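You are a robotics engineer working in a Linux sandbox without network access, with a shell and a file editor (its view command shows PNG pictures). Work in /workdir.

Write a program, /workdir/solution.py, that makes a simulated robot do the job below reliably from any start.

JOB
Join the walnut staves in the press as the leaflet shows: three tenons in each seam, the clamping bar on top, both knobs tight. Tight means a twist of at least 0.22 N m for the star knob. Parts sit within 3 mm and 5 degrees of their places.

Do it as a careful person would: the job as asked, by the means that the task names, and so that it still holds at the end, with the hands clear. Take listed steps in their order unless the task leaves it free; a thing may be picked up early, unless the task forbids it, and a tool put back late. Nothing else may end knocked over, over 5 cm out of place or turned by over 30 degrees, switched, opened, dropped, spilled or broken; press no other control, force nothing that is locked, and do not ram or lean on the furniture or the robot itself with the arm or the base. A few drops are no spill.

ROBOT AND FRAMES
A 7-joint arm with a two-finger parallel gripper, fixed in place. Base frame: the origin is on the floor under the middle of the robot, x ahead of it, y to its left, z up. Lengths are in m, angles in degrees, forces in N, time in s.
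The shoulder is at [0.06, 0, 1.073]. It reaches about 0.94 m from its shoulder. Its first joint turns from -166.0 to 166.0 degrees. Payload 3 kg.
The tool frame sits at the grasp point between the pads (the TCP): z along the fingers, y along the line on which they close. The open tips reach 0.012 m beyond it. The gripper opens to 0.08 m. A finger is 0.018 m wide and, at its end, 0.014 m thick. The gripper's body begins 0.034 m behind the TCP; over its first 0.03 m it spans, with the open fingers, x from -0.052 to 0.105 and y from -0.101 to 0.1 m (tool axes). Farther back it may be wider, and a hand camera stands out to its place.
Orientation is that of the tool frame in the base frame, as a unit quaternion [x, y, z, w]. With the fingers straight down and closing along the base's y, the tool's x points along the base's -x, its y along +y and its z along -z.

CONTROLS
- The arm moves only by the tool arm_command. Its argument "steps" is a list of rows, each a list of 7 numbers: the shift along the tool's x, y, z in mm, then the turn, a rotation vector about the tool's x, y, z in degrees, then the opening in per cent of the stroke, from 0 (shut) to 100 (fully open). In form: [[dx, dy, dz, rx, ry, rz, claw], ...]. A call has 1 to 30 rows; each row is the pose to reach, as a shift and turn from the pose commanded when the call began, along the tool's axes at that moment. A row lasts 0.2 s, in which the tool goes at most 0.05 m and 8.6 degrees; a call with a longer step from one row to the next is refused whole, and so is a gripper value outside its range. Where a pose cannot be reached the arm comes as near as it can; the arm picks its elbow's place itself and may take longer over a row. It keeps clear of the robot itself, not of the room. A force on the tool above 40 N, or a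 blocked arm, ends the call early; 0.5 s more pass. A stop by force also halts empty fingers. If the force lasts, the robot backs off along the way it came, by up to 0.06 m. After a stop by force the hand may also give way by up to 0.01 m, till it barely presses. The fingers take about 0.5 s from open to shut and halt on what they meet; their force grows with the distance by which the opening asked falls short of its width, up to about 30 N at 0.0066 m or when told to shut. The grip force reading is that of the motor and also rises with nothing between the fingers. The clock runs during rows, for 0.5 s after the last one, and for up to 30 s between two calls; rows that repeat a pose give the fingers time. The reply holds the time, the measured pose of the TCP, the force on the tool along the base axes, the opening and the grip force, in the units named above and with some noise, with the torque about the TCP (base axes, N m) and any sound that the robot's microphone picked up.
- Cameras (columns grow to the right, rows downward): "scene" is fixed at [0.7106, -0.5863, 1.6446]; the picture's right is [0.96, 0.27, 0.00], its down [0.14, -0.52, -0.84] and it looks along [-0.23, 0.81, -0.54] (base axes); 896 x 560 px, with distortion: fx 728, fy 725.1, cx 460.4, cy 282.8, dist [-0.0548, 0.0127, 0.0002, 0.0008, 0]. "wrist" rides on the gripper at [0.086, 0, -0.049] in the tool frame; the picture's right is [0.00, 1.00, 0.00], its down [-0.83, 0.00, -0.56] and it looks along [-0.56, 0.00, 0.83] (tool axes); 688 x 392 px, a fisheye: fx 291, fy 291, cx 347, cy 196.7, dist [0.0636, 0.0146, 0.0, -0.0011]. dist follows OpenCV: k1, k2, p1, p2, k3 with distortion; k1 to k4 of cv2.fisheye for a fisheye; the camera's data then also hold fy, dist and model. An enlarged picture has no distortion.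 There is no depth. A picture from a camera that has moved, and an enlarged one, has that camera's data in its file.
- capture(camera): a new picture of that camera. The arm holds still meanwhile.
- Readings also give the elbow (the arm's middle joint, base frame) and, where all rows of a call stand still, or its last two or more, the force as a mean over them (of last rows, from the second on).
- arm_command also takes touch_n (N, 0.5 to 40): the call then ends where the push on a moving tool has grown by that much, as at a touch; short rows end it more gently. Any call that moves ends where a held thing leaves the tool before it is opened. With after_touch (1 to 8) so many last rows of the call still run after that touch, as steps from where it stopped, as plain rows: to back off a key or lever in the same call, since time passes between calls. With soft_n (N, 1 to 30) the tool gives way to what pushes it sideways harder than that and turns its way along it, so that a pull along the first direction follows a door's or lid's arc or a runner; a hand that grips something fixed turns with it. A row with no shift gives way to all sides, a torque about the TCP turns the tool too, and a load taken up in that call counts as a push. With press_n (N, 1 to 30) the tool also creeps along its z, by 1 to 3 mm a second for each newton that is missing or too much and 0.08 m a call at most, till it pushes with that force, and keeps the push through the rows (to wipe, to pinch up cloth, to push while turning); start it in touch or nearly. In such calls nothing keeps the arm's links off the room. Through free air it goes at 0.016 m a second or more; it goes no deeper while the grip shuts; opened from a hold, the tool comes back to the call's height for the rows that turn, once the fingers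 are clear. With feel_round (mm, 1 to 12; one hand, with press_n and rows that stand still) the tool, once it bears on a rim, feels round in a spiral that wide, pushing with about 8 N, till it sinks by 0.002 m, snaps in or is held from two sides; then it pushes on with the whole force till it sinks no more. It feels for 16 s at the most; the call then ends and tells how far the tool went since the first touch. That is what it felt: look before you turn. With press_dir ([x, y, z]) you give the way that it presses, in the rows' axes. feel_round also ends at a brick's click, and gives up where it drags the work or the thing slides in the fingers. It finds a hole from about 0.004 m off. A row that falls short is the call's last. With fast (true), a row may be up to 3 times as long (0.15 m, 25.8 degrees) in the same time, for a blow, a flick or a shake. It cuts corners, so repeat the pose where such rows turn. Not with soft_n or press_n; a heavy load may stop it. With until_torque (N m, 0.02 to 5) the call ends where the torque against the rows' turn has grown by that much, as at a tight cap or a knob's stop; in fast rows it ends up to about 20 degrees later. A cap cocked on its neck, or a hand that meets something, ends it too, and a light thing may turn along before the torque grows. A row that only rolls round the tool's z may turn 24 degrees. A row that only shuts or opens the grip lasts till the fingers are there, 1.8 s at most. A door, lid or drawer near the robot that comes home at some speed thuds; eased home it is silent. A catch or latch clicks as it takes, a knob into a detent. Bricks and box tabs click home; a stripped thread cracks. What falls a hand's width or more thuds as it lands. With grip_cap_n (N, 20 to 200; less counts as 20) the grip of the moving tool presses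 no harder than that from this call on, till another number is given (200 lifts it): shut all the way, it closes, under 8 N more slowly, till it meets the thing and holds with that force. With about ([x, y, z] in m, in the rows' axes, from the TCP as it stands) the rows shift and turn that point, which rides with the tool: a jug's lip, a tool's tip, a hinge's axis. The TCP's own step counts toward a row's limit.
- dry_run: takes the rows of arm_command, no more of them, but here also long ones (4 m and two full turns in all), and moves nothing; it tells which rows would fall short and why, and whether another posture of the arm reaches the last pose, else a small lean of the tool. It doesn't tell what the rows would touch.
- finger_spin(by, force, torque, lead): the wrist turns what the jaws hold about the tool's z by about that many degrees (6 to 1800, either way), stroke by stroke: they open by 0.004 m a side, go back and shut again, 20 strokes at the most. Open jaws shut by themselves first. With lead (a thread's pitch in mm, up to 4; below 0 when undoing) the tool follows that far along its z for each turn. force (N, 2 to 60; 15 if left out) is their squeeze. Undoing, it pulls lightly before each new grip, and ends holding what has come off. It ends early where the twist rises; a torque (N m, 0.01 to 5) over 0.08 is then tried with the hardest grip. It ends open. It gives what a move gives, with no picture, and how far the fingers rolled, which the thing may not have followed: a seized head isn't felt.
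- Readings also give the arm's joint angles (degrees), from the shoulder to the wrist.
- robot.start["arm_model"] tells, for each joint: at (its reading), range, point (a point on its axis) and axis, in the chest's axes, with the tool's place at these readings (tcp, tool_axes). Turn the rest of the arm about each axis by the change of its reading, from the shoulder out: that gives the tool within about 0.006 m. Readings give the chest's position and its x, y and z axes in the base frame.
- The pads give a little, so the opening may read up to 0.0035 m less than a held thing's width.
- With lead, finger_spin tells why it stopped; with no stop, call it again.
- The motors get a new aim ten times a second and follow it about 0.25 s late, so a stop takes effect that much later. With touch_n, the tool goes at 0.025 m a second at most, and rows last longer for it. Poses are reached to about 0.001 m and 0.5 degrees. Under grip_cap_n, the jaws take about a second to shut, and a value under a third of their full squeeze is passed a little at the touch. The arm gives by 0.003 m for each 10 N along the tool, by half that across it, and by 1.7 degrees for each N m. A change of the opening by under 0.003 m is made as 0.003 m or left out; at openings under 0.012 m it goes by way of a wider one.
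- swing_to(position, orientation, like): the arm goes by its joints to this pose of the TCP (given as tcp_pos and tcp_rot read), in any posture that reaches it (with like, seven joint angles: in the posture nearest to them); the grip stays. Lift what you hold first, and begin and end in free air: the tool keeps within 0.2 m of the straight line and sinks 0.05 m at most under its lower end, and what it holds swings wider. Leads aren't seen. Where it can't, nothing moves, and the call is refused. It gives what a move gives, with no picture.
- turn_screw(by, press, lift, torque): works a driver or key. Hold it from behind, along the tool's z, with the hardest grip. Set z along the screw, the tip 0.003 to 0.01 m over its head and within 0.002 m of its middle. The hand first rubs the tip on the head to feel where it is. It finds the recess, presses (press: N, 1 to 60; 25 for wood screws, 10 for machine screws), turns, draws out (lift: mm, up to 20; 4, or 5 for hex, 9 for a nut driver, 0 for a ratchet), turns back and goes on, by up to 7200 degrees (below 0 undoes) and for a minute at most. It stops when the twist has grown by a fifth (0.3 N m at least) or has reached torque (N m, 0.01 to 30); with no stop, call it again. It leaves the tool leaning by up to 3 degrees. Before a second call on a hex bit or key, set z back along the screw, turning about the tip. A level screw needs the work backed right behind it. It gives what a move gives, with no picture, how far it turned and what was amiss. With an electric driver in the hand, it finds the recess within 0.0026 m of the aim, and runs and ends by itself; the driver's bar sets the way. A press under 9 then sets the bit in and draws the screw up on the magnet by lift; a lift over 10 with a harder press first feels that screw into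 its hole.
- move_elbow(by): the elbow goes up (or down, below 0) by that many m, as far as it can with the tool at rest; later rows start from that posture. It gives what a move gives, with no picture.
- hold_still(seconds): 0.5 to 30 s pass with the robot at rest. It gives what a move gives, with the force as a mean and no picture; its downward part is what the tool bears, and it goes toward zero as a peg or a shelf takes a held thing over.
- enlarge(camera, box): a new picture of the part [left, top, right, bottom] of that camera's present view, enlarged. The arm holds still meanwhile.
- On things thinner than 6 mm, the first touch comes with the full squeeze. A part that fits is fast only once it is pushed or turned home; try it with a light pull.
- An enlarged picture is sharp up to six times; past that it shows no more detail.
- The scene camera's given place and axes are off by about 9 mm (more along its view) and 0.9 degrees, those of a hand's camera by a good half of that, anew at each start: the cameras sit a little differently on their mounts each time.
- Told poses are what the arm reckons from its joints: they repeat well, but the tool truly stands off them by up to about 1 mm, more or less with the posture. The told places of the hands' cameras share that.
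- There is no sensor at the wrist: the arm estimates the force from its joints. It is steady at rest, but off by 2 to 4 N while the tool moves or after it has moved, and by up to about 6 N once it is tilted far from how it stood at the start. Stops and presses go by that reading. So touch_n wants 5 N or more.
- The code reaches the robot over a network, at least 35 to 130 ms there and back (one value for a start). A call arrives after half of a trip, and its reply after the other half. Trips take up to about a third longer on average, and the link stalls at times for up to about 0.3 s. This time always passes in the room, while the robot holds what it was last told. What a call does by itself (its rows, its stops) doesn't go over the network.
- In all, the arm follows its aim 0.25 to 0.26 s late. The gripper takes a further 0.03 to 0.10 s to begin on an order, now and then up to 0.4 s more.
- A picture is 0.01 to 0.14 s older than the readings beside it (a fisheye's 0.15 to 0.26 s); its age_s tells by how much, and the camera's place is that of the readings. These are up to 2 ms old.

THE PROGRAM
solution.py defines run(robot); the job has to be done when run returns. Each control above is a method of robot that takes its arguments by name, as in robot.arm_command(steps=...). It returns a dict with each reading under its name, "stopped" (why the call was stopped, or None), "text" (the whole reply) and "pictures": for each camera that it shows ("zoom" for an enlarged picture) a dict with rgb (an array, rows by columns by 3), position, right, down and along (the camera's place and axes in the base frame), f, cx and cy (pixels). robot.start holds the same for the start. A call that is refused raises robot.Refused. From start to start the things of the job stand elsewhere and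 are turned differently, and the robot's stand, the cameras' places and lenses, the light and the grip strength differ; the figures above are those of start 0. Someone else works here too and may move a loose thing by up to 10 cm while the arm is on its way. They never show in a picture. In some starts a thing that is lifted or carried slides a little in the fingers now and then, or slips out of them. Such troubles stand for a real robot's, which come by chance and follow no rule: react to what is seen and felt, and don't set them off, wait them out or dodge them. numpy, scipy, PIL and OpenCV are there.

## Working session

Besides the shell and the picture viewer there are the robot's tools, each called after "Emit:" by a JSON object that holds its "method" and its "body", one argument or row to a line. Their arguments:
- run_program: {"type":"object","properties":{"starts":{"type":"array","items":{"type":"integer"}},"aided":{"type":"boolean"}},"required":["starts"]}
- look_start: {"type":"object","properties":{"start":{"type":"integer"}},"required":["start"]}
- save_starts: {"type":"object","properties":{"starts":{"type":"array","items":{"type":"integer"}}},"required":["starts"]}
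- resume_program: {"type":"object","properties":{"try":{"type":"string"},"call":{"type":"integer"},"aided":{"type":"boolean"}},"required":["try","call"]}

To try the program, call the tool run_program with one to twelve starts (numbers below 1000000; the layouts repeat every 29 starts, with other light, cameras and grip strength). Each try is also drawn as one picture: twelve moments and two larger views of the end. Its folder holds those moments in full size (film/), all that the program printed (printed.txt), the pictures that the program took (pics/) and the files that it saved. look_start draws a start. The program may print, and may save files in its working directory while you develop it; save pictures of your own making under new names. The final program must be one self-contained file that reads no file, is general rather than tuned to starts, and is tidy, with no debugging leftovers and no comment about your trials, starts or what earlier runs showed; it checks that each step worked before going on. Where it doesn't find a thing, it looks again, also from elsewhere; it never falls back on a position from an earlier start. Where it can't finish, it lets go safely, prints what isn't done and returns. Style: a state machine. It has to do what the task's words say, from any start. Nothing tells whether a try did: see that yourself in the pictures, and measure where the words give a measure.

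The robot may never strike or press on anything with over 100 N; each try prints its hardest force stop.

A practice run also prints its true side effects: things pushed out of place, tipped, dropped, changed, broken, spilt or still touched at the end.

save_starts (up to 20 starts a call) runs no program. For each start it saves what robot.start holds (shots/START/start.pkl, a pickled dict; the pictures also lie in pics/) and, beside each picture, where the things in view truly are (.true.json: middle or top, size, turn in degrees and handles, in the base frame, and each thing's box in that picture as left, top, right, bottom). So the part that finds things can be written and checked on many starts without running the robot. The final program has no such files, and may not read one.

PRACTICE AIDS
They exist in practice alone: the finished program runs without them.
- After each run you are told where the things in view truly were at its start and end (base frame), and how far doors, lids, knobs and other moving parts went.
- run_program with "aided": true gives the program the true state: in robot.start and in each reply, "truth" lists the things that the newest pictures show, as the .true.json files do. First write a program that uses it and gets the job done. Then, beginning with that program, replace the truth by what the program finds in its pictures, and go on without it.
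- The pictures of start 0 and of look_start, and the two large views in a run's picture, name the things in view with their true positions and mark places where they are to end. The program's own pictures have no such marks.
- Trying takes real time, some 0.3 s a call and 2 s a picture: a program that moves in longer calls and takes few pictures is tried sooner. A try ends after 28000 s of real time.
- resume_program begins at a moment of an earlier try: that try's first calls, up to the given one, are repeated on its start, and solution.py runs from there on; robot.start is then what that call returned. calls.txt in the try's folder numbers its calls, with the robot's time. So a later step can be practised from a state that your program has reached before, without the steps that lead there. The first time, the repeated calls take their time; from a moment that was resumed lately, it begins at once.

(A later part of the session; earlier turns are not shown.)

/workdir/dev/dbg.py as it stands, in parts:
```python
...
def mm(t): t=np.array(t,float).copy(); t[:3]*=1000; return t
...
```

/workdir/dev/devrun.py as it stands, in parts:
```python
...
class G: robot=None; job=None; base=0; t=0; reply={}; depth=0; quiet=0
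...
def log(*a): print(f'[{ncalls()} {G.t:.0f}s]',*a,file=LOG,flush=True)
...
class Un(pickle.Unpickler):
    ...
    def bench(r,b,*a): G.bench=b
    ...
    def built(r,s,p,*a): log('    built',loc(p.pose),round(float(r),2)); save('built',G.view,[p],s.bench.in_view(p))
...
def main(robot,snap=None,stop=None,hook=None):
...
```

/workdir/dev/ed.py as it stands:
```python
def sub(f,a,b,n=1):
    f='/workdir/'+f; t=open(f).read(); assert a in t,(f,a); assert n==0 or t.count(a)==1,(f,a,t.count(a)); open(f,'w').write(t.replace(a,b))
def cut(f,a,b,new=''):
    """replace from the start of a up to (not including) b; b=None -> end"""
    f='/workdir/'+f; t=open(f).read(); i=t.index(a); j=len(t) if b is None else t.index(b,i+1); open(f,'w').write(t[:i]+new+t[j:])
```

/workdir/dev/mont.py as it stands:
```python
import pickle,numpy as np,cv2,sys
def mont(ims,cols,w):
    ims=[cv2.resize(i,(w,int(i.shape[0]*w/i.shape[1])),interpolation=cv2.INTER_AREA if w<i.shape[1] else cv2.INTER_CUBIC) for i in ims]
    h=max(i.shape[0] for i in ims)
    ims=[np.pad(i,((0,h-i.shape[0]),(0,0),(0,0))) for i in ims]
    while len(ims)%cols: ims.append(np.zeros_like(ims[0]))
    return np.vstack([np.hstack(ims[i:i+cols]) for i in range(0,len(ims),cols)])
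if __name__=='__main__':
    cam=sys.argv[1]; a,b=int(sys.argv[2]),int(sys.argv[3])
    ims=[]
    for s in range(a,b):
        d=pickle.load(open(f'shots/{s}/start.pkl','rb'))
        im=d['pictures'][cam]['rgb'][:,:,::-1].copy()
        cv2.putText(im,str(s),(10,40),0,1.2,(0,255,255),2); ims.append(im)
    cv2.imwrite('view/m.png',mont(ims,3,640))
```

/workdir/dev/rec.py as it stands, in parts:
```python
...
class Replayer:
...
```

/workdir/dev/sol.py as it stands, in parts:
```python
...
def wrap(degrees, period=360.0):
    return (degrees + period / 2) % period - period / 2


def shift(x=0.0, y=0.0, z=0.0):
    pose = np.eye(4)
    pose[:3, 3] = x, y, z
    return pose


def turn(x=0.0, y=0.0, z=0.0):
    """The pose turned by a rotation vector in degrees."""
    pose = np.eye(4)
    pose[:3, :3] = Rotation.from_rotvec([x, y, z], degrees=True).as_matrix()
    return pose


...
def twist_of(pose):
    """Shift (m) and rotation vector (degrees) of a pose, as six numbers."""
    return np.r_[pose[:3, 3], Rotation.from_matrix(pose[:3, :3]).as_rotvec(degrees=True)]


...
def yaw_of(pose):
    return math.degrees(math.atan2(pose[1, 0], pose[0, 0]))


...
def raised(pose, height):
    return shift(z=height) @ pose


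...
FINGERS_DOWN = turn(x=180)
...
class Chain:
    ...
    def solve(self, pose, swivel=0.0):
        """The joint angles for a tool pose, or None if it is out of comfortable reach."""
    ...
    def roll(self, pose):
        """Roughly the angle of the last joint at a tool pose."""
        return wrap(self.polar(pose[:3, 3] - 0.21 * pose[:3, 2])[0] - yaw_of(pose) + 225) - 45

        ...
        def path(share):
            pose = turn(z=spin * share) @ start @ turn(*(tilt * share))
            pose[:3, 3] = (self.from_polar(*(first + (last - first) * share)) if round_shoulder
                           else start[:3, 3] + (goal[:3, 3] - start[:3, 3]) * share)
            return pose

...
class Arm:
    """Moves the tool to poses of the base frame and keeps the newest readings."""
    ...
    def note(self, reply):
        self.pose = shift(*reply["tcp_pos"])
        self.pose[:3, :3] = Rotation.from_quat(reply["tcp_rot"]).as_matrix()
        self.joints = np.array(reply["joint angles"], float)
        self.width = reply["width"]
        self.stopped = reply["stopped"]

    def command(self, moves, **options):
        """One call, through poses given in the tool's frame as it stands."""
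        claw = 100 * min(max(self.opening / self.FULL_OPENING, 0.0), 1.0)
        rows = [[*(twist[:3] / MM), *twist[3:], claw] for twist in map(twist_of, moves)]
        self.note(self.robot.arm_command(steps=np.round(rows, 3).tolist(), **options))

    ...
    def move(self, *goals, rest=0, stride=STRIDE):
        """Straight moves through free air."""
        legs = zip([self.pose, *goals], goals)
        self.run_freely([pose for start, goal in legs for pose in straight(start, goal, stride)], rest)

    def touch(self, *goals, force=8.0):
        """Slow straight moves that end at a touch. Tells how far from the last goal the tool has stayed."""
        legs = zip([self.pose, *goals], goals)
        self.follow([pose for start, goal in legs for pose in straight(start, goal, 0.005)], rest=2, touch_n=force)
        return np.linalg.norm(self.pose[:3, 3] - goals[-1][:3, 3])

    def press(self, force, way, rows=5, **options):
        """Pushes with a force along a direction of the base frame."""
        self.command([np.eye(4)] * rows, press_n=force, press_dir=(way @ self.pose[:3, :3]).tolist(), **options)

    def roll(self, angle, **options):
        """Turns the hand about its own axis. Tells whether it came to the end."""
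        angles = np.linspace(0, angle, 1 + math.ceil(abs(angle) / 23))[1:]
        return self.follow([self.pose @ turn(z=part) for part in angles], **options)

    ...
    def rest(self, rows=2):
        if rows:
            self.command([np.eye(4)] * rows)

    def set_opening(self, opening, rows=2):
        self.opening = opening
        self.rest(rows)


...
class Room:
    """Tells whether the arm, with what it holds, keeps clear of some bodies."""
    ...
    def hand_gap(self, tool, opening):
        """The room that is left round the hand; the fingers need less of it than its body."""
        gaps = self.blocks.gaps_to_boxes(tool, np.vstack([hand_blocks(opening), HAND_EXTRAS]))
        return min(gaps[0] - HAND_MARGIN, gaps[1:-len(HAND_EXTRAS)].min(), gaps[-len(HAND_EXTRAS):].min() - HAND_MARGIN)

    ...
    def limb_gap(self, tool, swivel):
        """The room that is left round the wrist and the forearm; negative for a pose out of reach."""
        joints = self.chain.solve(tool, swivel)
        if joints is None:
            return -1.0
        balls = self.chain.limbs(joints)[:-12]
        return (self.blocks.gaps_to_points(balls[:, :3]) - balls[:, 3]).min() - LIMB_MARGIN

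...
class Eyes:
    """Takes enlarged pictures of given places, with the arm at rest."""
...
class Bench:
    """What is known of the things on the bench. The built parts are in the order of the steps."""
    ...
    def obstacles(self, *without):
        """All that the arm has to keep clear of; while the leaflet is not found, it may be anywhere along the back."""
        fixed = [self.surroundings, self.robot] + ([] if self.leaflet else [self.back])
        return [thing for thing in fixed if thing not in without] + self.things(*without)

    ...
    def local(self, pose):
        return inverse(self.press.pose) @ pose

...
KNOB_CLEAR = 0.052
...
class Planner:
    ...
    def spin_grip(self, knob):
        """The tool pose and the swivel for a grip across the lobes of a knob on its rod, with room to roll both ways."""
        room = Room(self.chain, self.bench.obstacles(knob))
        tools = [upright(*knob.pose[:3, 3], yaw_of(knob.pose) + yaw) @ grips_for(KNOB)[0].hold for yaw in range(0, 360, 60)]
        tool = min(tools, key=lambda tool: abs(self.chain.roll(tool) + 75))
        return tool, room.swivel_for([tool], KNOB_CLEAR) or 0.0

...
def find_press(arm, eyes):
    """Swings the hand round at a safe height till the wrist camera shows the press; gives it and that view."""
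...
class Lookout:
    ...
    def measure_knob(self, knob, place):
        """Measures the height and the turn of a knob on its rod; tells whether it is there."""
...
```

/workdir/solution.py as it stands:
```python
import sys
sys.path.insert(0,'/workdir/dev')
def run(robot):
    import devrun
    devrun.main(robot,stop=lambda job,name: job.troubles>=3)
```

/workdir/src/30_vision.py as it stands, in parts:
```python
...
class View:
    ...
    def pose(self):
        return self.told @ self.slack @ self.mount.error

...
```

```bash
cd /workdir
grep -v "stop:\|^\[[0-9]* [0-9]*s\] \(choose\|approach\|grasp\|lift\|carry\|aim\|seat\|check_seat\)$" runs/015_start17/log.txt | sed 's/  */ /g; s/\[ /[/g' | cut -c1-170 | head -120; cat runs/015_start13/log.txt
```

```text
[0 0s] calibrate
[17 20s] mounts {'wrist': array([-3.4, -3.1, -11.5, -0.4, 0.4, 0.6]), 'scene': array([-4.3, 0.3, 3.3, -0.4, 0.1, 0.5])} True [460.454 475.31 757.972 0.001 0.01 -45.005]
[17 20s] survey
[32 40s] leaflet [-325.4 165.1 -9.7 59.9 0.2 1.3]
[32 40s] stock stave with mortises [257.8 -32.9 36.6 -0.2 -0. 92.6] 0.87
[32 40s] stock last outer stave [-335.5 -24. 36.8 0.1 0.1 89.2] 0.97
[32 40s] stock stave with mortises [-264.3 -55.2 37.2 0.2 0.2 90.1] 0.92
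[32 40s] stock stave with mortises [-460.8 -66.5 36.2 0.2 0.2 73.6] 0.96
[32 40s] stock bar [-36.5 -122.7 4. 0.2 -0.1 179.4] 0.93
[32 40s] stock knob [302.9 -226.7 5.1 0. -0. -16.1] 0.36
[32 40s] stock knob [-111.9 -198.4 5.1 0. 0. -25.1] 0.53
[32 40s] stock rack [383.7 -85.3 6.8 -0.1 -0.1 173.9] 0.88
[36 55s] ticks [0.77 0.72 0.67]
[41 64s] ticks [0.05 0.04 0.02]
[44 68s] ticks [0.85 0.76 0.75]
[49 78s] rack [384.2 -85.8 7. -0.1 -0.1 173.9] [np.float64(0.83), np.float64(0.85), np.float64(0.82), np.float64(0.83), np.float64(0.93), np.float64(0.87), np.float64(0.8
[49 78s] cpu 8s
[49 78s] errand carry bar at [-36.5 -122.7 4. 0.2 -0.1 179.4] o0 d7 p0 l0 open46 sw0/0 cost0.0 -> [-46.5 -140. 4. -0. -0. 179.4]
[52 86s] confirm True [-38.5 -121.9 4.4 0.1 -0.1 179.3] 1.0
[53 92s] touch [0.3 0.1 -0.1 -0.2 -0.1 -0.1] F [0.3, 0.6, 1.8] w 0.046
[56 95s] load [-0.88 -0.16 -1.67 -0.08 0.23 -0.03] [1. 65.] w 0.0318
[58 100s] set_down
[59 100s] load [-0.88 -0.15 -1.68 -0.08 0.25 -0.03] [1. 66.] w 0.0318
[60 103s] touch [0.2 -0.2 -2.8 -0.1 0. -0. ] F [0.2, 0.5, 0.4] w 0.0318
[62 107s] errand seat first outer stave at [-263.9 -54.8 36.7 0.2 0.3 90. ] o0 d16 p0 l0 open38 sw0/0 cost0.0 -> [0. -0. 56. 0. 0. 0.]
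[68 124s] confirm True [-263.6 -54.1 37.3 0.2 0.3 90. ] 1.0
[69 130s] touch [-0.5 -0.7 0. 0.2 0. 0. ] F [-0.6, 0.1, 2.2] w 0.0378
[72 133s] load [0.14 -0.12 -0.44 -0.13 -0.09 0.01] [1. 92.] w 0.0238
[75 141s] load [0.54 -0.09 -0.38 -0.05 -0.97 -0.23] [0.92 93. ] w 0.0238
[76 141s] ends [0.54 -0.09 -0.38 -0.05 -0.97 -0.23] [0.84 40. ]
[78 146s] touch [0.2 0. -0.9 0.1 0.3 0.3] F [1.3, -0.7, 3.6] w 0.0238
[79 147s] press {} [0.2 0.1 -1.1 -0.1 -0.4 -0.3] F [-1.2, -3.4, 11.2] w 0.0238
[82 151s] built [-0.1 0.1 55. -0.1 0.1 -0. ] 1.0
[82 151s] errand seat tenon at [430.6 -42.7 35.1 -0.1 -0.1 174.6] o0 d4 p0 l0 open22 sw0/0 cost0.0 -> [-100. 0. 75.2 0. 0. 0. ]
[89 165s] confirm True [430.3 -41.1 35. -0.1 -0.1 174.2] 0.94
[90 169s] touch [-0.7 -0.5 0.2 -0.1 -0. -0.2] F [1.9, -0.6, 1.4] w 0.0218
[93 172s] load [-0.87 -0.1 -1.67 -0.48 -0.16 -0.29] [1. 69.] w 0.0072
[99 186s] load [-0.52 -0.12 -1.45 -0.35 -0.12 -0.27] [1. 69.] w 0.0072
[101 190s] touch [-0.2 -0.1 -2.3 -0.2 -0. 0.2] F [-0.3, 1.3, 3.5] w 0.0072
[102 192s] press {} [-0.3 0.7 -0.1 -0.2 -0.1 -0.2] F [-2.2, -1.9, 14.4] w 0.0072
[105 195s] built [-100.1 0.7 75.1 0.2 -0.2 -0.3] 0.94
[105 195s] errand seat tenon at [425.2 -88.4 35. -0.1 -0.1 174.6] o0 d4 p0 l0 open22 sw0/0 cost0.0 -> [-0. -0. 75.2 0. -0. 180. ]
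[111 208s] confirm True [425.1 -89. 34.9 -0.1 -0.1 174.1] 0.92
[112 212s] touch [-0.5 -0.2 -0.3 -0.1 -0. 0. ] F [0.4, 0.6, 3.1] w 0.0212
[115 215s] load [-0.86 -0.08 -1.83 -0.61 -0.21 -0.33] [1. 70.] w 0.0072
[119 224s] load [-0.58 -0.13 -1.68 -0.62 -0.21 0.32] [1. 71.] w 0.0072
[121 229s] touch [0.1 0.4 -1.6 0.1 -0. 0.2] F [-1.3, 0.3, 6.8] w 0.0072
[122 230s] press {} [0.1 -1. -0.5 -0.1 -0.1 -0.2] F [-3.4, -1.3, 16.6] w 0.0072
[125 234s] built [-1.1 0.7 75. 0.3 0.3 179.6] 0.98
[125 234s] errand seat tenon at [420.1 -136.3 35. -0.1 -0.1 174.1] o0 d4 p0 l0 open22 sw0/0 cost0.0 -> [100. -0. 75.2 0. -0. 180. ]
[129 242s] confirm True [420.2 -136.7 34.8 -0.1 -0.1 174.1] 0.96
[130 246s] touch [-0.3 0.4 0.2 0. 0.2 0.2] F [-0.9, -0.8, 4.2] w 0.0212
[133 250s] load [-1.2 -0.3 -1.4 0.81 0.07 0.29] [1. 64.] w 0.0072
[136 256s] load [-0.82 -0.28 -1.2 0.5 0.12 0.26] [1. 68.] w 0.0072
[138 260s] touch [0.9 -0.2 -2.5 0.3 -0.1 -0.1] F [0.5, -0.3, 2.3] w 0.0072
[139 262s] press {} [1. -0.9 0.4 0.2 0. 0.1] F [-3.1, -3.4, 16.0] w 0.0072
[142 265s] built [98.7 0.6 74.9 0.1 0.1 179.7] 0.91
[142 265s] errand seat inner stave at [-460. -66.5 36.6 0.2 0.3 73.5] o0 d16 p0 l0 open38 sw0/0 cost0.0 -> [0. -0. 112. 0. 0. 0.]
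[149 281s] confirm True [-459.4 -66.3 37.1 0.2 0.3 73.5] 1.0
[150 287s] touch [-0. -0. 0.5 0.2 0.2 -0. ] F [0.4, -0.6, 2.0] w 0.0382
[153 290s] load [0.07 -0.06 0.25 -0.31 0.07 0. ] [0.99 90. ] w 0.0238
[157 298s] load [-0.06 -0.07 0.16 -0.32 0.07 0.01] [1. 90.] w 0.0238
[158 298s] ends [-0.06 -0.07 0.16 -0.32 0.07 0.01] [1. 40.]
[160 303s] touch [-0.2 -0.8 -2.1 -0.1 -0. 0.2] F [-1.0, 0.4, 3.6] w 0.0238
[161 304s] press {} [-0.2 1.1 0.1 -0.2 -0. -0.2] F [-2.9, -1.9, 11.9] w 0.0238
[164 308s] built [0.3 0.8 111.1 -0. 0.1 -0.1] 1.0
[164 308s] errand seat tenon at [388.9 -37.6 35. -0.1 -0.1 174.7] o0 d4 p0 l0 open22 sw0/0 cost0.0 -> [-100. -0. 131.2 0. 0. 0. ]
[170 322s] confirm True [388.3 -36.9 35. -0.1 -0.1 174.3] 0.95
[171 326s] touch [-0.2 0. -0.8 -0.2 0. -0.2] F [0.1, -0.3, 2.0] w 0.0218
[174 329s] load [-1.34 -0.25 -2.75 0.59 -0.47 -0.08] [0.97 71. ] w 0.0072
[180 342s] load [-1.06 -0.21 -2.58 0.33 -0.43 -0.07] [1. 71.] w 0.0072
[182 346s] touch [-0. -0.1 -2.4 0.2 0.1 -0. ] F [-1.1, -2.1, 8.5] w 0.0072
[183 348s] press {} [0. 0.5 0.3 0.4 0. 0. ] F [-0.9, -2.3, 14.9] w 0.0072
[186 352s] built [-99. 1.2 130.8 0.1 -0.1 -0.2] 0.92
[186 352s] errand seat tenon at [383.2 -84.3 35. -0.1 -0.1 174.1] o0 d4 p0 l0 open22 sw0/0 cost0.0 -> [-0. -0. 131.2 0. -0. 180. ]
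[192 364s] confirm True [383.5 -84.6 34.8 -0.1 -0.1 173.8] 0.94
[193 368s] touch [-0.3 0.4 0.3 0.2 -0. 0.1] F [0.4, -0.3, 1.8] w 0.0212
[196 372s] load [-1.15 -0.27 -1.31 0.72 -0.12 0.3 ] [1. 68.] w 0.0072
[200 380s] load [-0.91 -0.25 -1.16 0.41 -0.26 0.24] [0.96 69. ] w 0.0072
[202 384s] touch [-0.8 0.4 -1.7 0.1 -0.2 -0.1] F [-1.0, -0.8, 6.0] w 0.0072
[203 386s] press {} [-0.6 -0.4 -0.4 -0.1 0.1 0.1] F [-0.9, -1.8, 14.7] w 0.0072
[206 390s] built [-0. 1.6 131.1 0.2 0.1 179.7] 0.94
[206 390s] errand seat tenon at [378.5 -131.9 34.9 -0.1 -0.1 173.4] o0 d4 p0 l0 open22 sw0/0 cost0.0 -> [100. -0. 131.2 0. -0. 180. ]
[210 398s] confirm True [378.4 -132.2 34.8 -0.1 -0.1 173.8] 0.98
[211 402s] touch [-0.4 -0.5 -0.2 -0. -0.2 -0. ] F [1.1, 0.5, 0.4] w 0.0212
[214 405s] load [-1.15 -0.13 -1.96 -0.67 -0.44 0.2 ] [0.97 71. ] w 0.0072
[217 411s] load [-0.69 -0.12 -1.72 -0.61 -0.29 0.06] [0.99 70. ] w 0.0072
[219 416s] touch [0.2 0.2 -2.1 0.2 0.1 0.3] F [-0.6, -1.5, 6.8] w 0.0072
[220 418s] press {} [0.2 -1. 0. -0.1 -0.1 -0.3] F [-1.5, -0.8, 15.1] w 0.0072
[223 421s] built [99.1 1. 131.4 0.7 0.4 179.5] 0.97
[223 421s] errand seat inner stave at [257.6 -33.1 36.5 -0.1 0.1 92.7] o-18 d16 p0 l0 open38 sw0/0 cost0.5 -> [0. -0. 168. 0. -0. 180.]
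[226 429s] confirm True [258.1 -32.9 37.3 -0. 0.1 92.6] 1.0
[227 434s] touch [-0.2 0.5 -0.7 -0. -0.2 0.1] F [-0.3, -0.3, 2.0] w 0.0382
[230 438s] load [-0.26 0.15 -1.02 -0.44 0.21 -0.21] [1. 111.] w 0.0238
[235 448s] load [-0.21 0.15 -1.13 -0.74 0.28 -0.08] [1. 111.] w 0.0238
[236 448s] ends [-0.21 0.15 -1.13 -0.74 0.28 -0.08] [1. 40.]
[238 452s] touch [-0.4 -0.4 -1.9 0.1 0.1 0.1] F [0.6, -0.4, 4.5] w 0.0238
[239 454s] press {} [0.4 -1.1 -0.2 -0.2 0.1 -0.1] F [-0.2, -1.9, 13.1] w 0.0238
[242 458s] built [0. 1.1 167.1 0.1 0.1 179.8] 1.0
[242 458s] errand seat tenon at [347.2 -33.1 35. -0.1 -0.1 173.8] o0 d4 p0 l0 open22 sw0/0 cost0.0 -> [-100. -0. 187.2 0. 0. 0. ]
[247 470s] confirm True [346.8 -32.4 34.8 -0.1 -0.1 174.1] 1.0
[248 474s] touch [0.1 -0.1 -0.1 -0.1 -0.1 0. ] F [0.2, -1.0, 3.1] w 0.0218
[251 477s] load [-1.27 -0.18 -1.69 -0.12 -0.19 -0.21] [1. 69.] w 0.0072
[257 490s] load [-1.06 -0.14 -1.59 -0.1 -0.17 -0.12] [1. 69.] w 0.0072
[259 494s] touch [-0.3 -0.1 -2. -0.2 -0.1 0.2] F [0.1, -0.2, 4.9] w 0.0072
[260 496s] press {} [-0.4 0.7 -0.1 0.2 0.1 -0.2] F [0.0, -1.7, 14.0] w 0.0072
[263 500s] built [-99.9 2. 186.9 0.1 -0.3 -0.5] 0.98
[263 500s] errand seat tenon at [341.7 -79.7 34.9 -0.1 -0.1 173.6] o0 d4 p0 l0 open22 sw0/0 cost0.0 -> [0. -0. 187.2 0. -0. 180. ]
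[268 511s] confirm True [341.9 -80. 34.8 -0.1 -0.1 173.7] 0.99
[269 516s] touch [0.4 0.2 -0. 0.1 0.1 0.2] F [0.6, -1.9, 2.8] w 0.0212
[272 519s] load [-1.61 -0.28 -1.78 0.86 -0.13 0.11] [0.97 69. ] w 0.0072
[275 526s] load [-1.28 -0.28 -1.6 0.52 -0.23 0.25] [0.99 68. ] w 0.0072
[277 530s] touch [0.1 0.4 -1.9 0.1 0.1 -0.1] F [0.3, -2.2, 4.4] w 0.0072
[278 532s] press {} [0.1 -0.9 -0.2 -0.2 -0. 0.1] F [-0.3, -2.3, 15.6] w 0.0072
[281 535s] built [-0.8 1.7 186.8 0.4 0.2 179.5] 0.9
[281 535s] errand seat tenon at [336.9 -127.4 34.9 -0.1 -0.1 173.7] o0 d4 p0 l0 open22 sw0/0 cost0.0 -> [100. -0. 187.2 0. -0. 180. ]
[284 542s] confirm True [336.9 -127.9 34.8 -0.1 -0.1 173.8] 0.98
[285 546s] touch [-0.4 0.1 -0.4 -0.1 0.1 -0.1] F [1.4, -0.5, 3.3] w 0.0212
[288 549s] load [-0.58 -0.24 -1.81 0.4 -0.03 0.2 ] [0.99 71. ] w 0.0072
[291 555s] load [-0.33 -0.21 -1.68 0.23 -0.13 0.12] [0.99 71. ] w 0.0072
[0 0s] calibrate
[2 3s] TROUBLE calibrate there is no free way for the hand
[2 3s] recover
[2 3s] calibrate
[4 5s] TROUBLE calibrate there is no free way for the hand
[4 5s] recover
[4 5s] calibrate
[6 7s] TROUBLE calibrate there is no free way for the hand
[6 7s] recover
```

View /workdir/runs/015_start17/film.png

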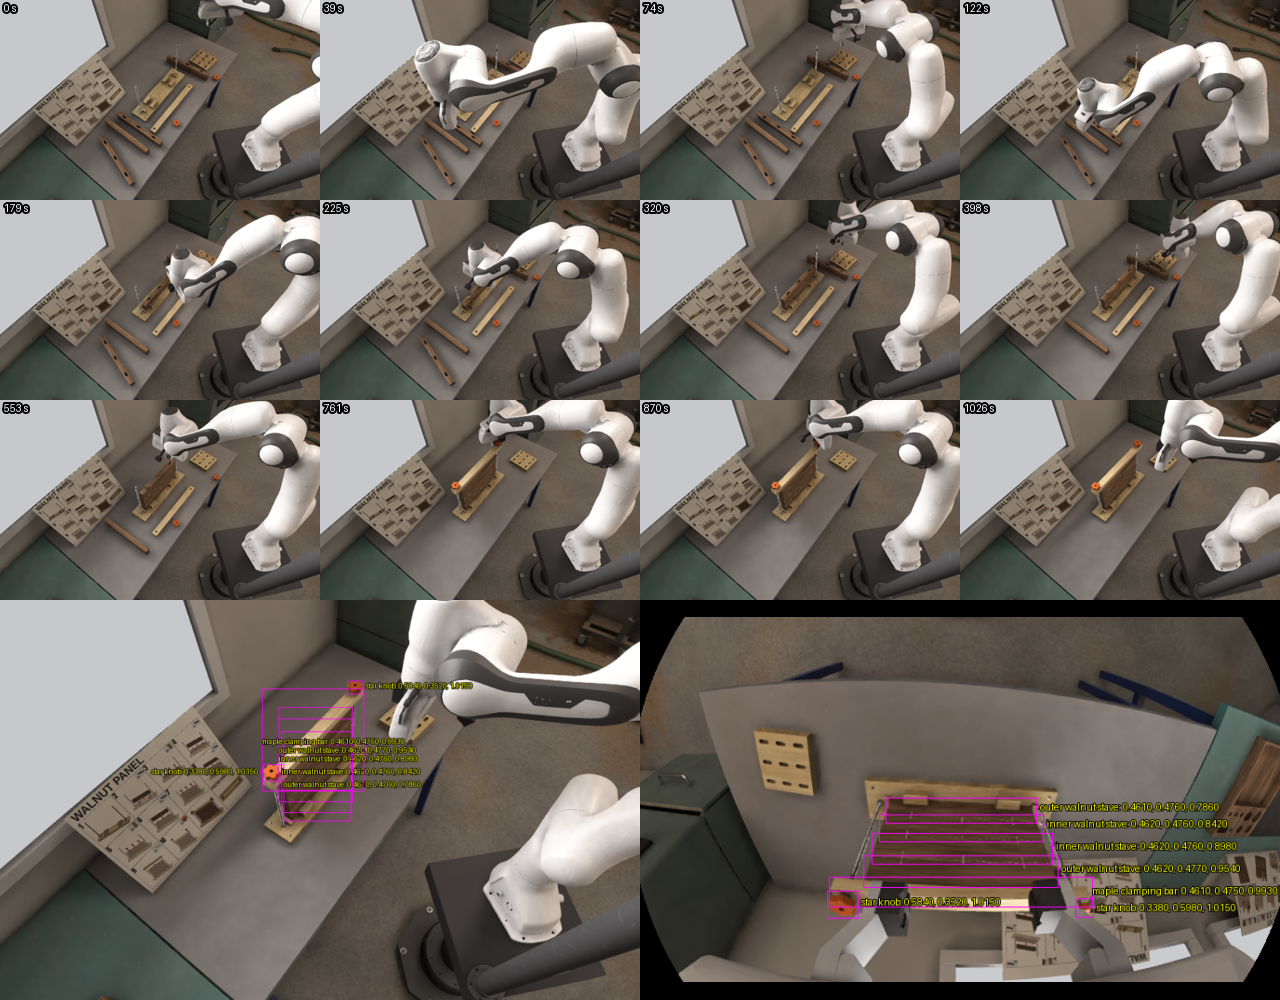

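```bash
cd /workdir && cat > dev/lg <<'E'
#!/bin/bash
# lg run [from-call] [to-call] [grep]: compact log
f=$(ls -d /workdir/runs/$1* | head -1)/log.txt
awk -v a=${2:-0} -v b=${3:-99999} '{n=substr($1,2)+0; if ($0 !~ /^\[[0-9]/ || (n>=a && n<=b)) print}' $f | sed 's/np.float64//g; s/  */ /g; s/\[ /[/g; s/ \]/]/g; s/-0\.\([] ]\)/0\1/g; s/\.\([] ]\)/\1/g' | grep -E "${4:-.}" | cut -c1-${W:-190}
E
chmod +x dev/lg; dev/lg 015_start17 295 | grep -v "\] \(choose\|approach\|grasp\|lift\|carry\|aim\|seat\|check_seat\)$"; dev/lg 015_start17 0 295 stop: | head -5; python3 - <<'P'
import sys; sys.path.insert(0,'dev')
from dbg import *
import rec
r=rec.Replayer('runs/015_start13'); arm=Arm(r); eyes=Eyes(r,arm); press,v=find_press(arm,eyes)
b=Bench(press,arm.chain.shoulder); room=Room(arm.chain,b.obstacles())
print(mm(twist_of(b.local(arm.pose))),arm.joints,room.hand_gap(arm.pose,.08),room.limb_gap(arm.pose,0))
for y in (180,270,360):
    g=press.pose@shift(z=.35)@turn(z=y)@FINGERS_DOWN; print(room.hand_gap(g,.08),room.limb_gap(g,0),arm.chain.roll(g),arm.chain.solve(g))
P
```

```text
[297 565s] built [99.9 1.8 186.9 0.2 0.2 179.5] 0.99
[297 565s] errand seat last outer stave at [-335.5 -24 36.8 0.1 0.1 89.2] o0 d16 p0 l0 open38 sw0/0 cost0.0 -> [0 0 224 0 0 0]
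[303 580s] confirm True [-334.5 -24.5 36.7 0.1 0.1 89.1] 1.0
[304 586s] touch [0.7 0.3 0 0.1 0 -0.3] F [0.8, 0.6, 2.2] w 0.0382
[307 589s] load [-0.55 -0.27 0.11 0.3 0.13 -0.14] [1 62] w 0.0238
[310 597s] load [-0.99 -0.32 -0.05 0.26 -0.09 0] [0.98 62] w 0.0238
[311 597s] ends [0.53 -0.32 -0.04 0.26 -0.09 0] [0.32 40]
[313 601s] touch [0.1 -0.4 -1.3 0 0.4 -0.1] F [1.4, 0.2, 1.3] w 0.0238
[314 603s] press {} [0 1.1 -0.7 -0.1 -0.3 0.1] F [0.4, -1.7, 12.7] w 0.0238
[317 607s] built [-0.6 1.5 221.6 0 0.5 -0.1] 1.0
[317 607s] errand seat bar at [-46.6 -140.2 4 0 0 179.4] o0 d7 p0 l0 open46 sw0/0 cost0.0 -> [0 0 246 0 0 180]
[321 616s] confirm True [-47.6 -140.1 4.5 -0.1 0 179.5] 1.0
[322 623s] touch [0.3 0.3 0.1 0.1 0.2 -0.2] F [-0.7, 1.0, 0.9] w 0.0458
[325 626s] load [-0.41 -0.11 -1.31 -0.24 0.18 -0.01] [1 64] w 0.0318
[328 631s] load [-0.41 -0.17 -1.21 -0.26 0.46 -0.05] [1 62] w 0.0318
[329 631s] ends [-2.53 -0.17 -1.2 -0.26 0.46 -0.05] [0.64 46]
[331 636s] touch [0 0.1 -1.1 0 -0.2 -0.2] F [0.6, -0.3, 3.8] w 0.0318
[332 638s] press {} [0.1 -0.3 -1 -0.3 0.2 0.2] F [0.6, -0.6, 14.5] w 0.0318
[335 643s] built [-3 0.4 245.5 0.6 0.2 -179.9] 1.0
[335 643s] errand seat knob at [302.9 -226.7 5.1 0 0 -16.1] o0 d4 p0 l0 open51 sw0/0 cost0.0 -> [-174 0 276 0 0 90]
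[339 652s] confirm True [305.4 -226.8 4.9 0 0 -20.6] 1.0
[340 656s] touch [0.2 -0.5 0.4 0.2 0 -0.2] F [0.2, 0.5, 1.2] w 0.0508
[343 659s] load [-0.46 -0.26 0.3 0.42 -0.19 0.31] [0.97 162] w 0.0368
[347 668s] load [-0.53 -0.26 0.29 0.38 -0.03 0.28] [0.98 162] w 0.0368
[349 670s] load [-0.34 -0.24 0.41 0.44 -0.01 0.44] [0.99 162] w 0.0368
[351 674s] stop: stopped in row 8: the force on the tool changed by as much as was asked; the commanded pose now lies on the row's line, as far along as the tool got heard: None F [0.1, 0.2,
[351 674s] touch [1.4 0.2 -2.9 -0.1 -0.3 -0.1] F [0.1, 0.2, 1.8] w 0.0368
[352 676s] press {} [1.4 -0.2 0.9 -0.1 0.2 0.1] F [2.4, 2.8, 6.6] w 0.0368
[352 676s] run_down
[353 676s] press {'rows': 2} [1.4 -0.2 0.9 -0.1 0.2 0.1] F [3.1, 4.0, 1.4] w 0.0368
[356 681s] stop: stopped in row 3: the force on the tool changed by as much as was asked; the commanded pose now lies on the row's line, as far along as the tool got heard: None F [-3.5, -2.
[356 681s] touch [0 0 6 0 0 -0.1] F [-3.5, -2.6, -1.4] w 0.0368
[383 725s] stop: stopped in row 5: the torque grew by the amount asked; the commanded pose is now the measured one heard: None F [0.3, -1.1, 1.1] w 0.0368 at [-172.4 0.3 267.8]
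[385 728s] check_knob
[386 728s] built [-173.3 0 272.3 0 0 62] 1.0
[386 728s] errand seat knob at [-111.9 -198.4 5.1 0 0 -25.1] o0 d4 p0 l0 open51 sw0/0 cost0.0 -> [174 0 276 0 0 60]
[389 734s] confirm True [-110.7 -198.6 4.7 0 0 -25.3] 1.0
[390 738s] touch [0.4 0.3 -0.2 -0.3 0.1 -0.2] F [-0.1, -0.1, 1.6] w 0.0508
[393 741s] load [-0.37 -0.22 -0.5 0.18 -0.15 -0.23] [0.96 165] w 0.0372
[399 752s] load [-0.31 -0.2 -0.52 0.18 -0.18 -0.28] [0.99 165] w 0.0372
[401 754s] load [-0.42 -0.18 -0.56 0.26 -0.08 -0.24] [0.99 163] w 0.0372
[403 758s] touch [0.7 -0.4 -2.3 0 0.5 0.2] F [2.2, 0.9, 4.8] w 0.0372
[404 760s] press {} [0.7 0.5 0.3 0 -0.5 -0.2] F [1.8, 0.4, 6.6] w 0.0372
[404 760s] run_down
[405 761s] press {'rows': 2} [0.7 0.5 0.3 -0.2 -0.5 -0.2] F [3.2, 1.4, 1.4] w 0.0372
[407 765s] stop: stopped in row 4: the torque grew by the amount asked; the commanded pose is now the measured one heard: None F [-1.2, -0.9, 2.1] w 0.0372 at [173.2 0.3 271.8]
[408 766s] stop: stopped in row 3: the force on the tool changed by as much as was asked; the commanded pose now lies on the row's line, as far along as the tool got heard: None F [-1.1, -1.
[408 766s] touch [0 0 6 0 0 0] F [-1.1, -1.6, 0.8] w 0.0372
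[428 795s] stop: stopped in row 6: the torque grew by the amount asked; the commanded pose is now the measured one heard: None F [-0.4, -0.5, 0.2] w 0.037 at [175.4 0 269.5]
[430 799s] check_knob
[431 799s] built [174.5 -0.1 273 0 0 -26.7] 1.0
[431 799s] tighten
[434 801s] built [174.6 -0.1 273.4 0 0 33.3] 1.0
[435 805s] touch [-0.4 0.2 0.3 0.3 -0.2 0] F [1.8, -0.7, 1.9] w 0.051
[443 882s] built [-173.3 -0.1 272.2 0 0 122] 1.0
[444 887s] touch [0.4 -0.2 -0.5 0 0 -0.4] F [-1.0, -0.6, 0.9] w 0.0522
[449 960s] built [174.6 0 269.5 0 0 32.9] 1.0
[450 964s] touch [-0.5 -1 -0.3 0.1 0.2 0.1] F [1.9, -1.7, 1.9] w 0.052
[451 990s] stop: the twist at the wrist rose to the torque asked for heard: None F [1.5, -0.9, -0.4] w 0.057 at [174.6 0.7 265.1]
[457 1000s] built [-173.2 0.1 268.7 0 0 122.1] 1.0
[458 1004s] touch [0 0.1 -0.1 0.2 0.3 0] F [0.0, -1.0, 3.0] w 0.052
[459 1020s] stop: the twist at the wrist rose to the torque asked for heard: None F [-0.4, -0.2, 0.9] w 0.0564 at [-173.6 0.1 264.7]
[460 1021s] retire
[60 103s] stop: stopped in row 14: the force on the tool changed by as much as was asked; the commanded pose now lies on the row's line, as far along as the tool got heard: None F [0.2, 0.5,
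[101 190s] stop: stopped in row 12: the force on the tool changed by as much as was asked; the commanded pose now lies on the row's line, as far along as the tool got heard: None F [-0.3, 1.
[138 260s] stop: stopped in row 11: the force on the tool changed by as much as was asked; the commanded pose now lies on the row's line, as far along as the tool got heard: None F [0.5, -0.
[-129.297 -176.606  409.5    164.204  -67.2      8.655] [ 49.3 -13.8  -3.  118.4  -0.5  81.5   0.7] 0.15491134857893624 0.13355418148537807
0.12030000000000017 -1.0 111.98716935477916 None
0.10699999999999998 0.12685566008636578 21.9871693547791 [ 22.363  -2.986   0.    116.565   0.004  66.411  21.993]
0.12029999999999995 0.12686408585724346 -68.0128306452209 [ 22.366  -2.993   0.    116.574   0.004  66.409 -68.004]
```

```bash
cd /workdir && ls runs/015_start17/snap | sort -n | tail -4; tail -5 runs/015_start17/calls.txt | cut -c1-200; cat > dev/exp3.py <<'E'
from devrun import *
def hook(job):
    arm=job.arm; knob=job.bench.built[-2]; R=G.robot
    def sweep(tag,steps):
        out=[]; y0=yaw_of(arm.pose)
        for a in steps:
            arm.command([turn(z=a)]*3); out.append((round(-wrap(yaw_of(arm.pose)-y0),1),-G.reply['moment'][2],round(arm.width*1000,1)))
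        print(tag,' '.join(f'{a}:{m:.2f}/{w}' for a,m,w in out),G.reply.get('heard'))
    def angle():
        job.lookout.measure_knob(knob,job.bench.local(knob.pose)); print('knob yaw',round(yaw_of(knob.pose),1),'z',round(knob.pose[2,3]*1000,1))
    def down():
        tool,sw=job.planner.spin_grip(knob); arm.opening=KNOB_CLEAR; arm.move(raised(tool,0.055),rest=3); angle()
        tool,sw=job.planner.spin_grip(knob); arm.touch(raised(tool,0.03),tool)
    def up(): arm.opening=KNOB_CLEAR; arm.rest(2); arm.move(raised(arm.pose,0.055),rest=2)
    sweep('free',[2]*8+[-2]*8)
    down(); arm.set_opening(0,3); sweep('fwd',[1.5]*14); up()
    for tq in (0.4,0.6,0.9,1.4):
        down(); r=R.finger_spin(by=360,force=20,torque=tq,lead=1.25); arm.note(r); print(tq,r['fingers rolled'],r['strokes'],r['stopped'],r.get('heard'),r['time_s']); up()
    down(); arm.set_opening(0,3); sweep('back',[-1.5]*14); up(); angle()
    raise SystemExit
E
cat > solution.py <<'E'
import sys
sys.path.insert(0,'/workdir/dev')
def run(robot):
    import devrun, exp3
    devrun.main(robot,snap='/workdir/runs/015_start17/snap/460_retire.pkl',hook=exp3.hook)
E
```

```text
430_check_knob.pkl
431_choose.pkl
431_tighten.pkl
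460_retire.pkl
458 1003.8 s arm_command
459 1019.5 s finger_spin
460 1021.0 s arm_command
461 1024.4 s arm_command
462 1025.8 s arm_command
```

Emit:
{"method": "resume_program", "body": {
  "try": "015_start17",
  "call": 460
}}

```text
start 17: the program ran to its end; ended at 1227 s after 81 calls; force stops 1, the hardest at 44 N; side effects: none; picture: runs/016_start17/film.png
truly, at the start (base frame, m): outer walnut stave middle [0.236, 0.623, 0.768], turned 45.0 degrees; small loose tenon middle [0.609, 0.145, 0.772], turned -51.0 degrees; small loose tenon middle [0.646, 0.175, 0.772], turned -51.0 degrees; small loose tenon middle [0.684, 0.206, 0.772], turned -51.0 degrees; inner walnut stave middle [0.089, 0.753, 0.768], turned 28.0 degrees; small loose tenon middle [0.635, 0.113, 0.772], turned -51.0 degrees; small loose tenon middle [0.673, 0.143, 0.772], turned -51.0 degrees; small loose tenon middle [0.71, 0.173, 0.772], turned -51.0 degrees; inner walnut stave middle [0.62, 0.269, 0.768], turned 48.0 degrees; small loose tenon middle [0.662, 0.08, 0.772], turned -51.0 degrees; small loose tenon middle [0.699, 0.11, 0.772], turned -51.0 degrees; small loose tenon middle [0.736, 0.14, 0.772], turned -51.0 degrees; outer walnut stave middle [0.207, 0.695, 0.768], turned 44.0 degrees; maple clamping bar middle [0.348, 0.414, 0.751], turned -46.0 degrees; star knob middle [0.242, 0.414, 0.751], turned 110.0 degrees; star knob middle [0.515, 0.1, 0.751], turned 55.0 degrees
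truly, at the end (base frame, m): outer walnut stave middle [0.461, 0.476, 0.786], turned -45.0 degrees; inner walnut stave middle [0.462, 0.476, 0.842], turned -45.0 degrees; inner walnut stave middle [0.462, 0.476, 0.898], turned 135.0 degrees; outer walnut stave middle [0.462, 0.477, 0.954], turned -45.0 degrees; maple clamping bar middle [0.461, 0.475, 0.993], turned -45.0 degrees; star knob middle [0.584, 0.352, 1.015], turned 154.0 degrees; star knob middle [0.338, 0.598, 1.015], turned 110.0 degrees; leaflet middle [0.416, 0.895, 0.873], turned -43.0 degrees
free 2.0:0.31/52.4 3.7:0.40/52.4 6.1:0.31/52.4 7.9:0.35/52.4 10.2:0.31/52.4 12.2:0.32/52.4 14.0:0.52/52.4 15.9:0.32/52.4 14.0:0.37/52.4 12.2:0.45/52.4 10.0:0.44/52.4 8.4:0.32/52.4 5.9:0.32/52.4 4.2:0.28/52.4 2.1:0.28/52.4 0.4:0.21/52.4 None
knob yaw 72.5 z 1026.5
fwd 1.0:0.16/37.2 2.6:0.31/37.2 4.3:0.19/37.2 5.5:0.05/37.2 6.9:0.03/37.2 8.4:-0.36/37.2 9.8:-0.54/37.2 11.4:-0.50/37.2 12.9:-0.03/37.2 14.2:-0.40/37.4 15.7:-0.45/37.4 17.1:-0.60/37.6 18.6:-0.25/37.6 20.1:-0.48/37.6 None
knob yaw 56.3 z 1026.6
0.4 0.0 2 the twist at the wrist rose to the torque asked for None 1085.5
knob yaw 56.3 z 1026.5
0.6 59.0 4 the twist at the wrist rose to the torque asked for None 1118.5
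knob yaw 54.5 z 1026.6
0.9 236.0 5 the force on the tool passed its limit at 44 N (the readings are from after the stop); the commanded pose is now the measured one None 1168.4
knob yaw 44.4 z 1026.5
1.4 40.0 1 the grip shut on nothing None 1196.6
knob yaw 104.0 z 1026.4
back -0.8:0.69/36.6 -2.0:0.95/36.8 -3.6:0.68/37.2 -4.8:0.80/37.4 -6.5:0.76/37.6 -7.7:1.03/37.8 -9.2:1.02/38.0 -10.7:0.91/38.2 -12.1:0.92/38.4 -13.4:0.88/38.8 -15.4:1.06/39.0 -16.8:1.16/39.2 -18.2:1.11/39.0 -19.9:0.87/39.2 None
knob yaw 109.9 z 1026.4
stopped on purpose
real 253s, of that in calls 251s, 81 calls
sim time 1227.1
```

```bash
cd /workdir; ls; ls src dev; wc -l src/*.py
```

```text
build.sh
dev
pics
runs
shots
solution.py
src
start0
view
dev:
__pycache__
base0.py
both.sh
cal.py
col.py
common.py
dbg.py
devrun.py
dims.py
ed.py
exp1.py
exp2.py
exp3.py
layouts.pkl
layouts.py
layouts2.py
leaf.py
lg
m0.pkl
meas0.py
meas1.py
meas2.py
meas3.py
mont.py
rec.py
rec2.pkl
show1.py
show2.py
show3.py
sol.py
stats.py
stats2.py
t_plan.py
t_survey.py
t_why.py

src:
00_head.py
10_geometry.py
20_shapes.py
25_parts.py
30_vision.py
40_arm.py
45_room.py
50_eyes.py
55_find.py
60_bench.py
70_plan.py
75_look.py
80_job.py
    18 src/00_head.py
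    69 src/10_geometry.py
    97 src/20_shapes.py
   132 src/25_parts.py
   284 src/30_vision.py
   217 src/40_arm.py
    71 src/45_room.py
    49 src/50_eyes.py
    81 src/55_find.py
   228 src/60_bench.py
   250 src/70_plan.py
   238 src/75_look.py
   272 src/80_job.py
  2006 total
```

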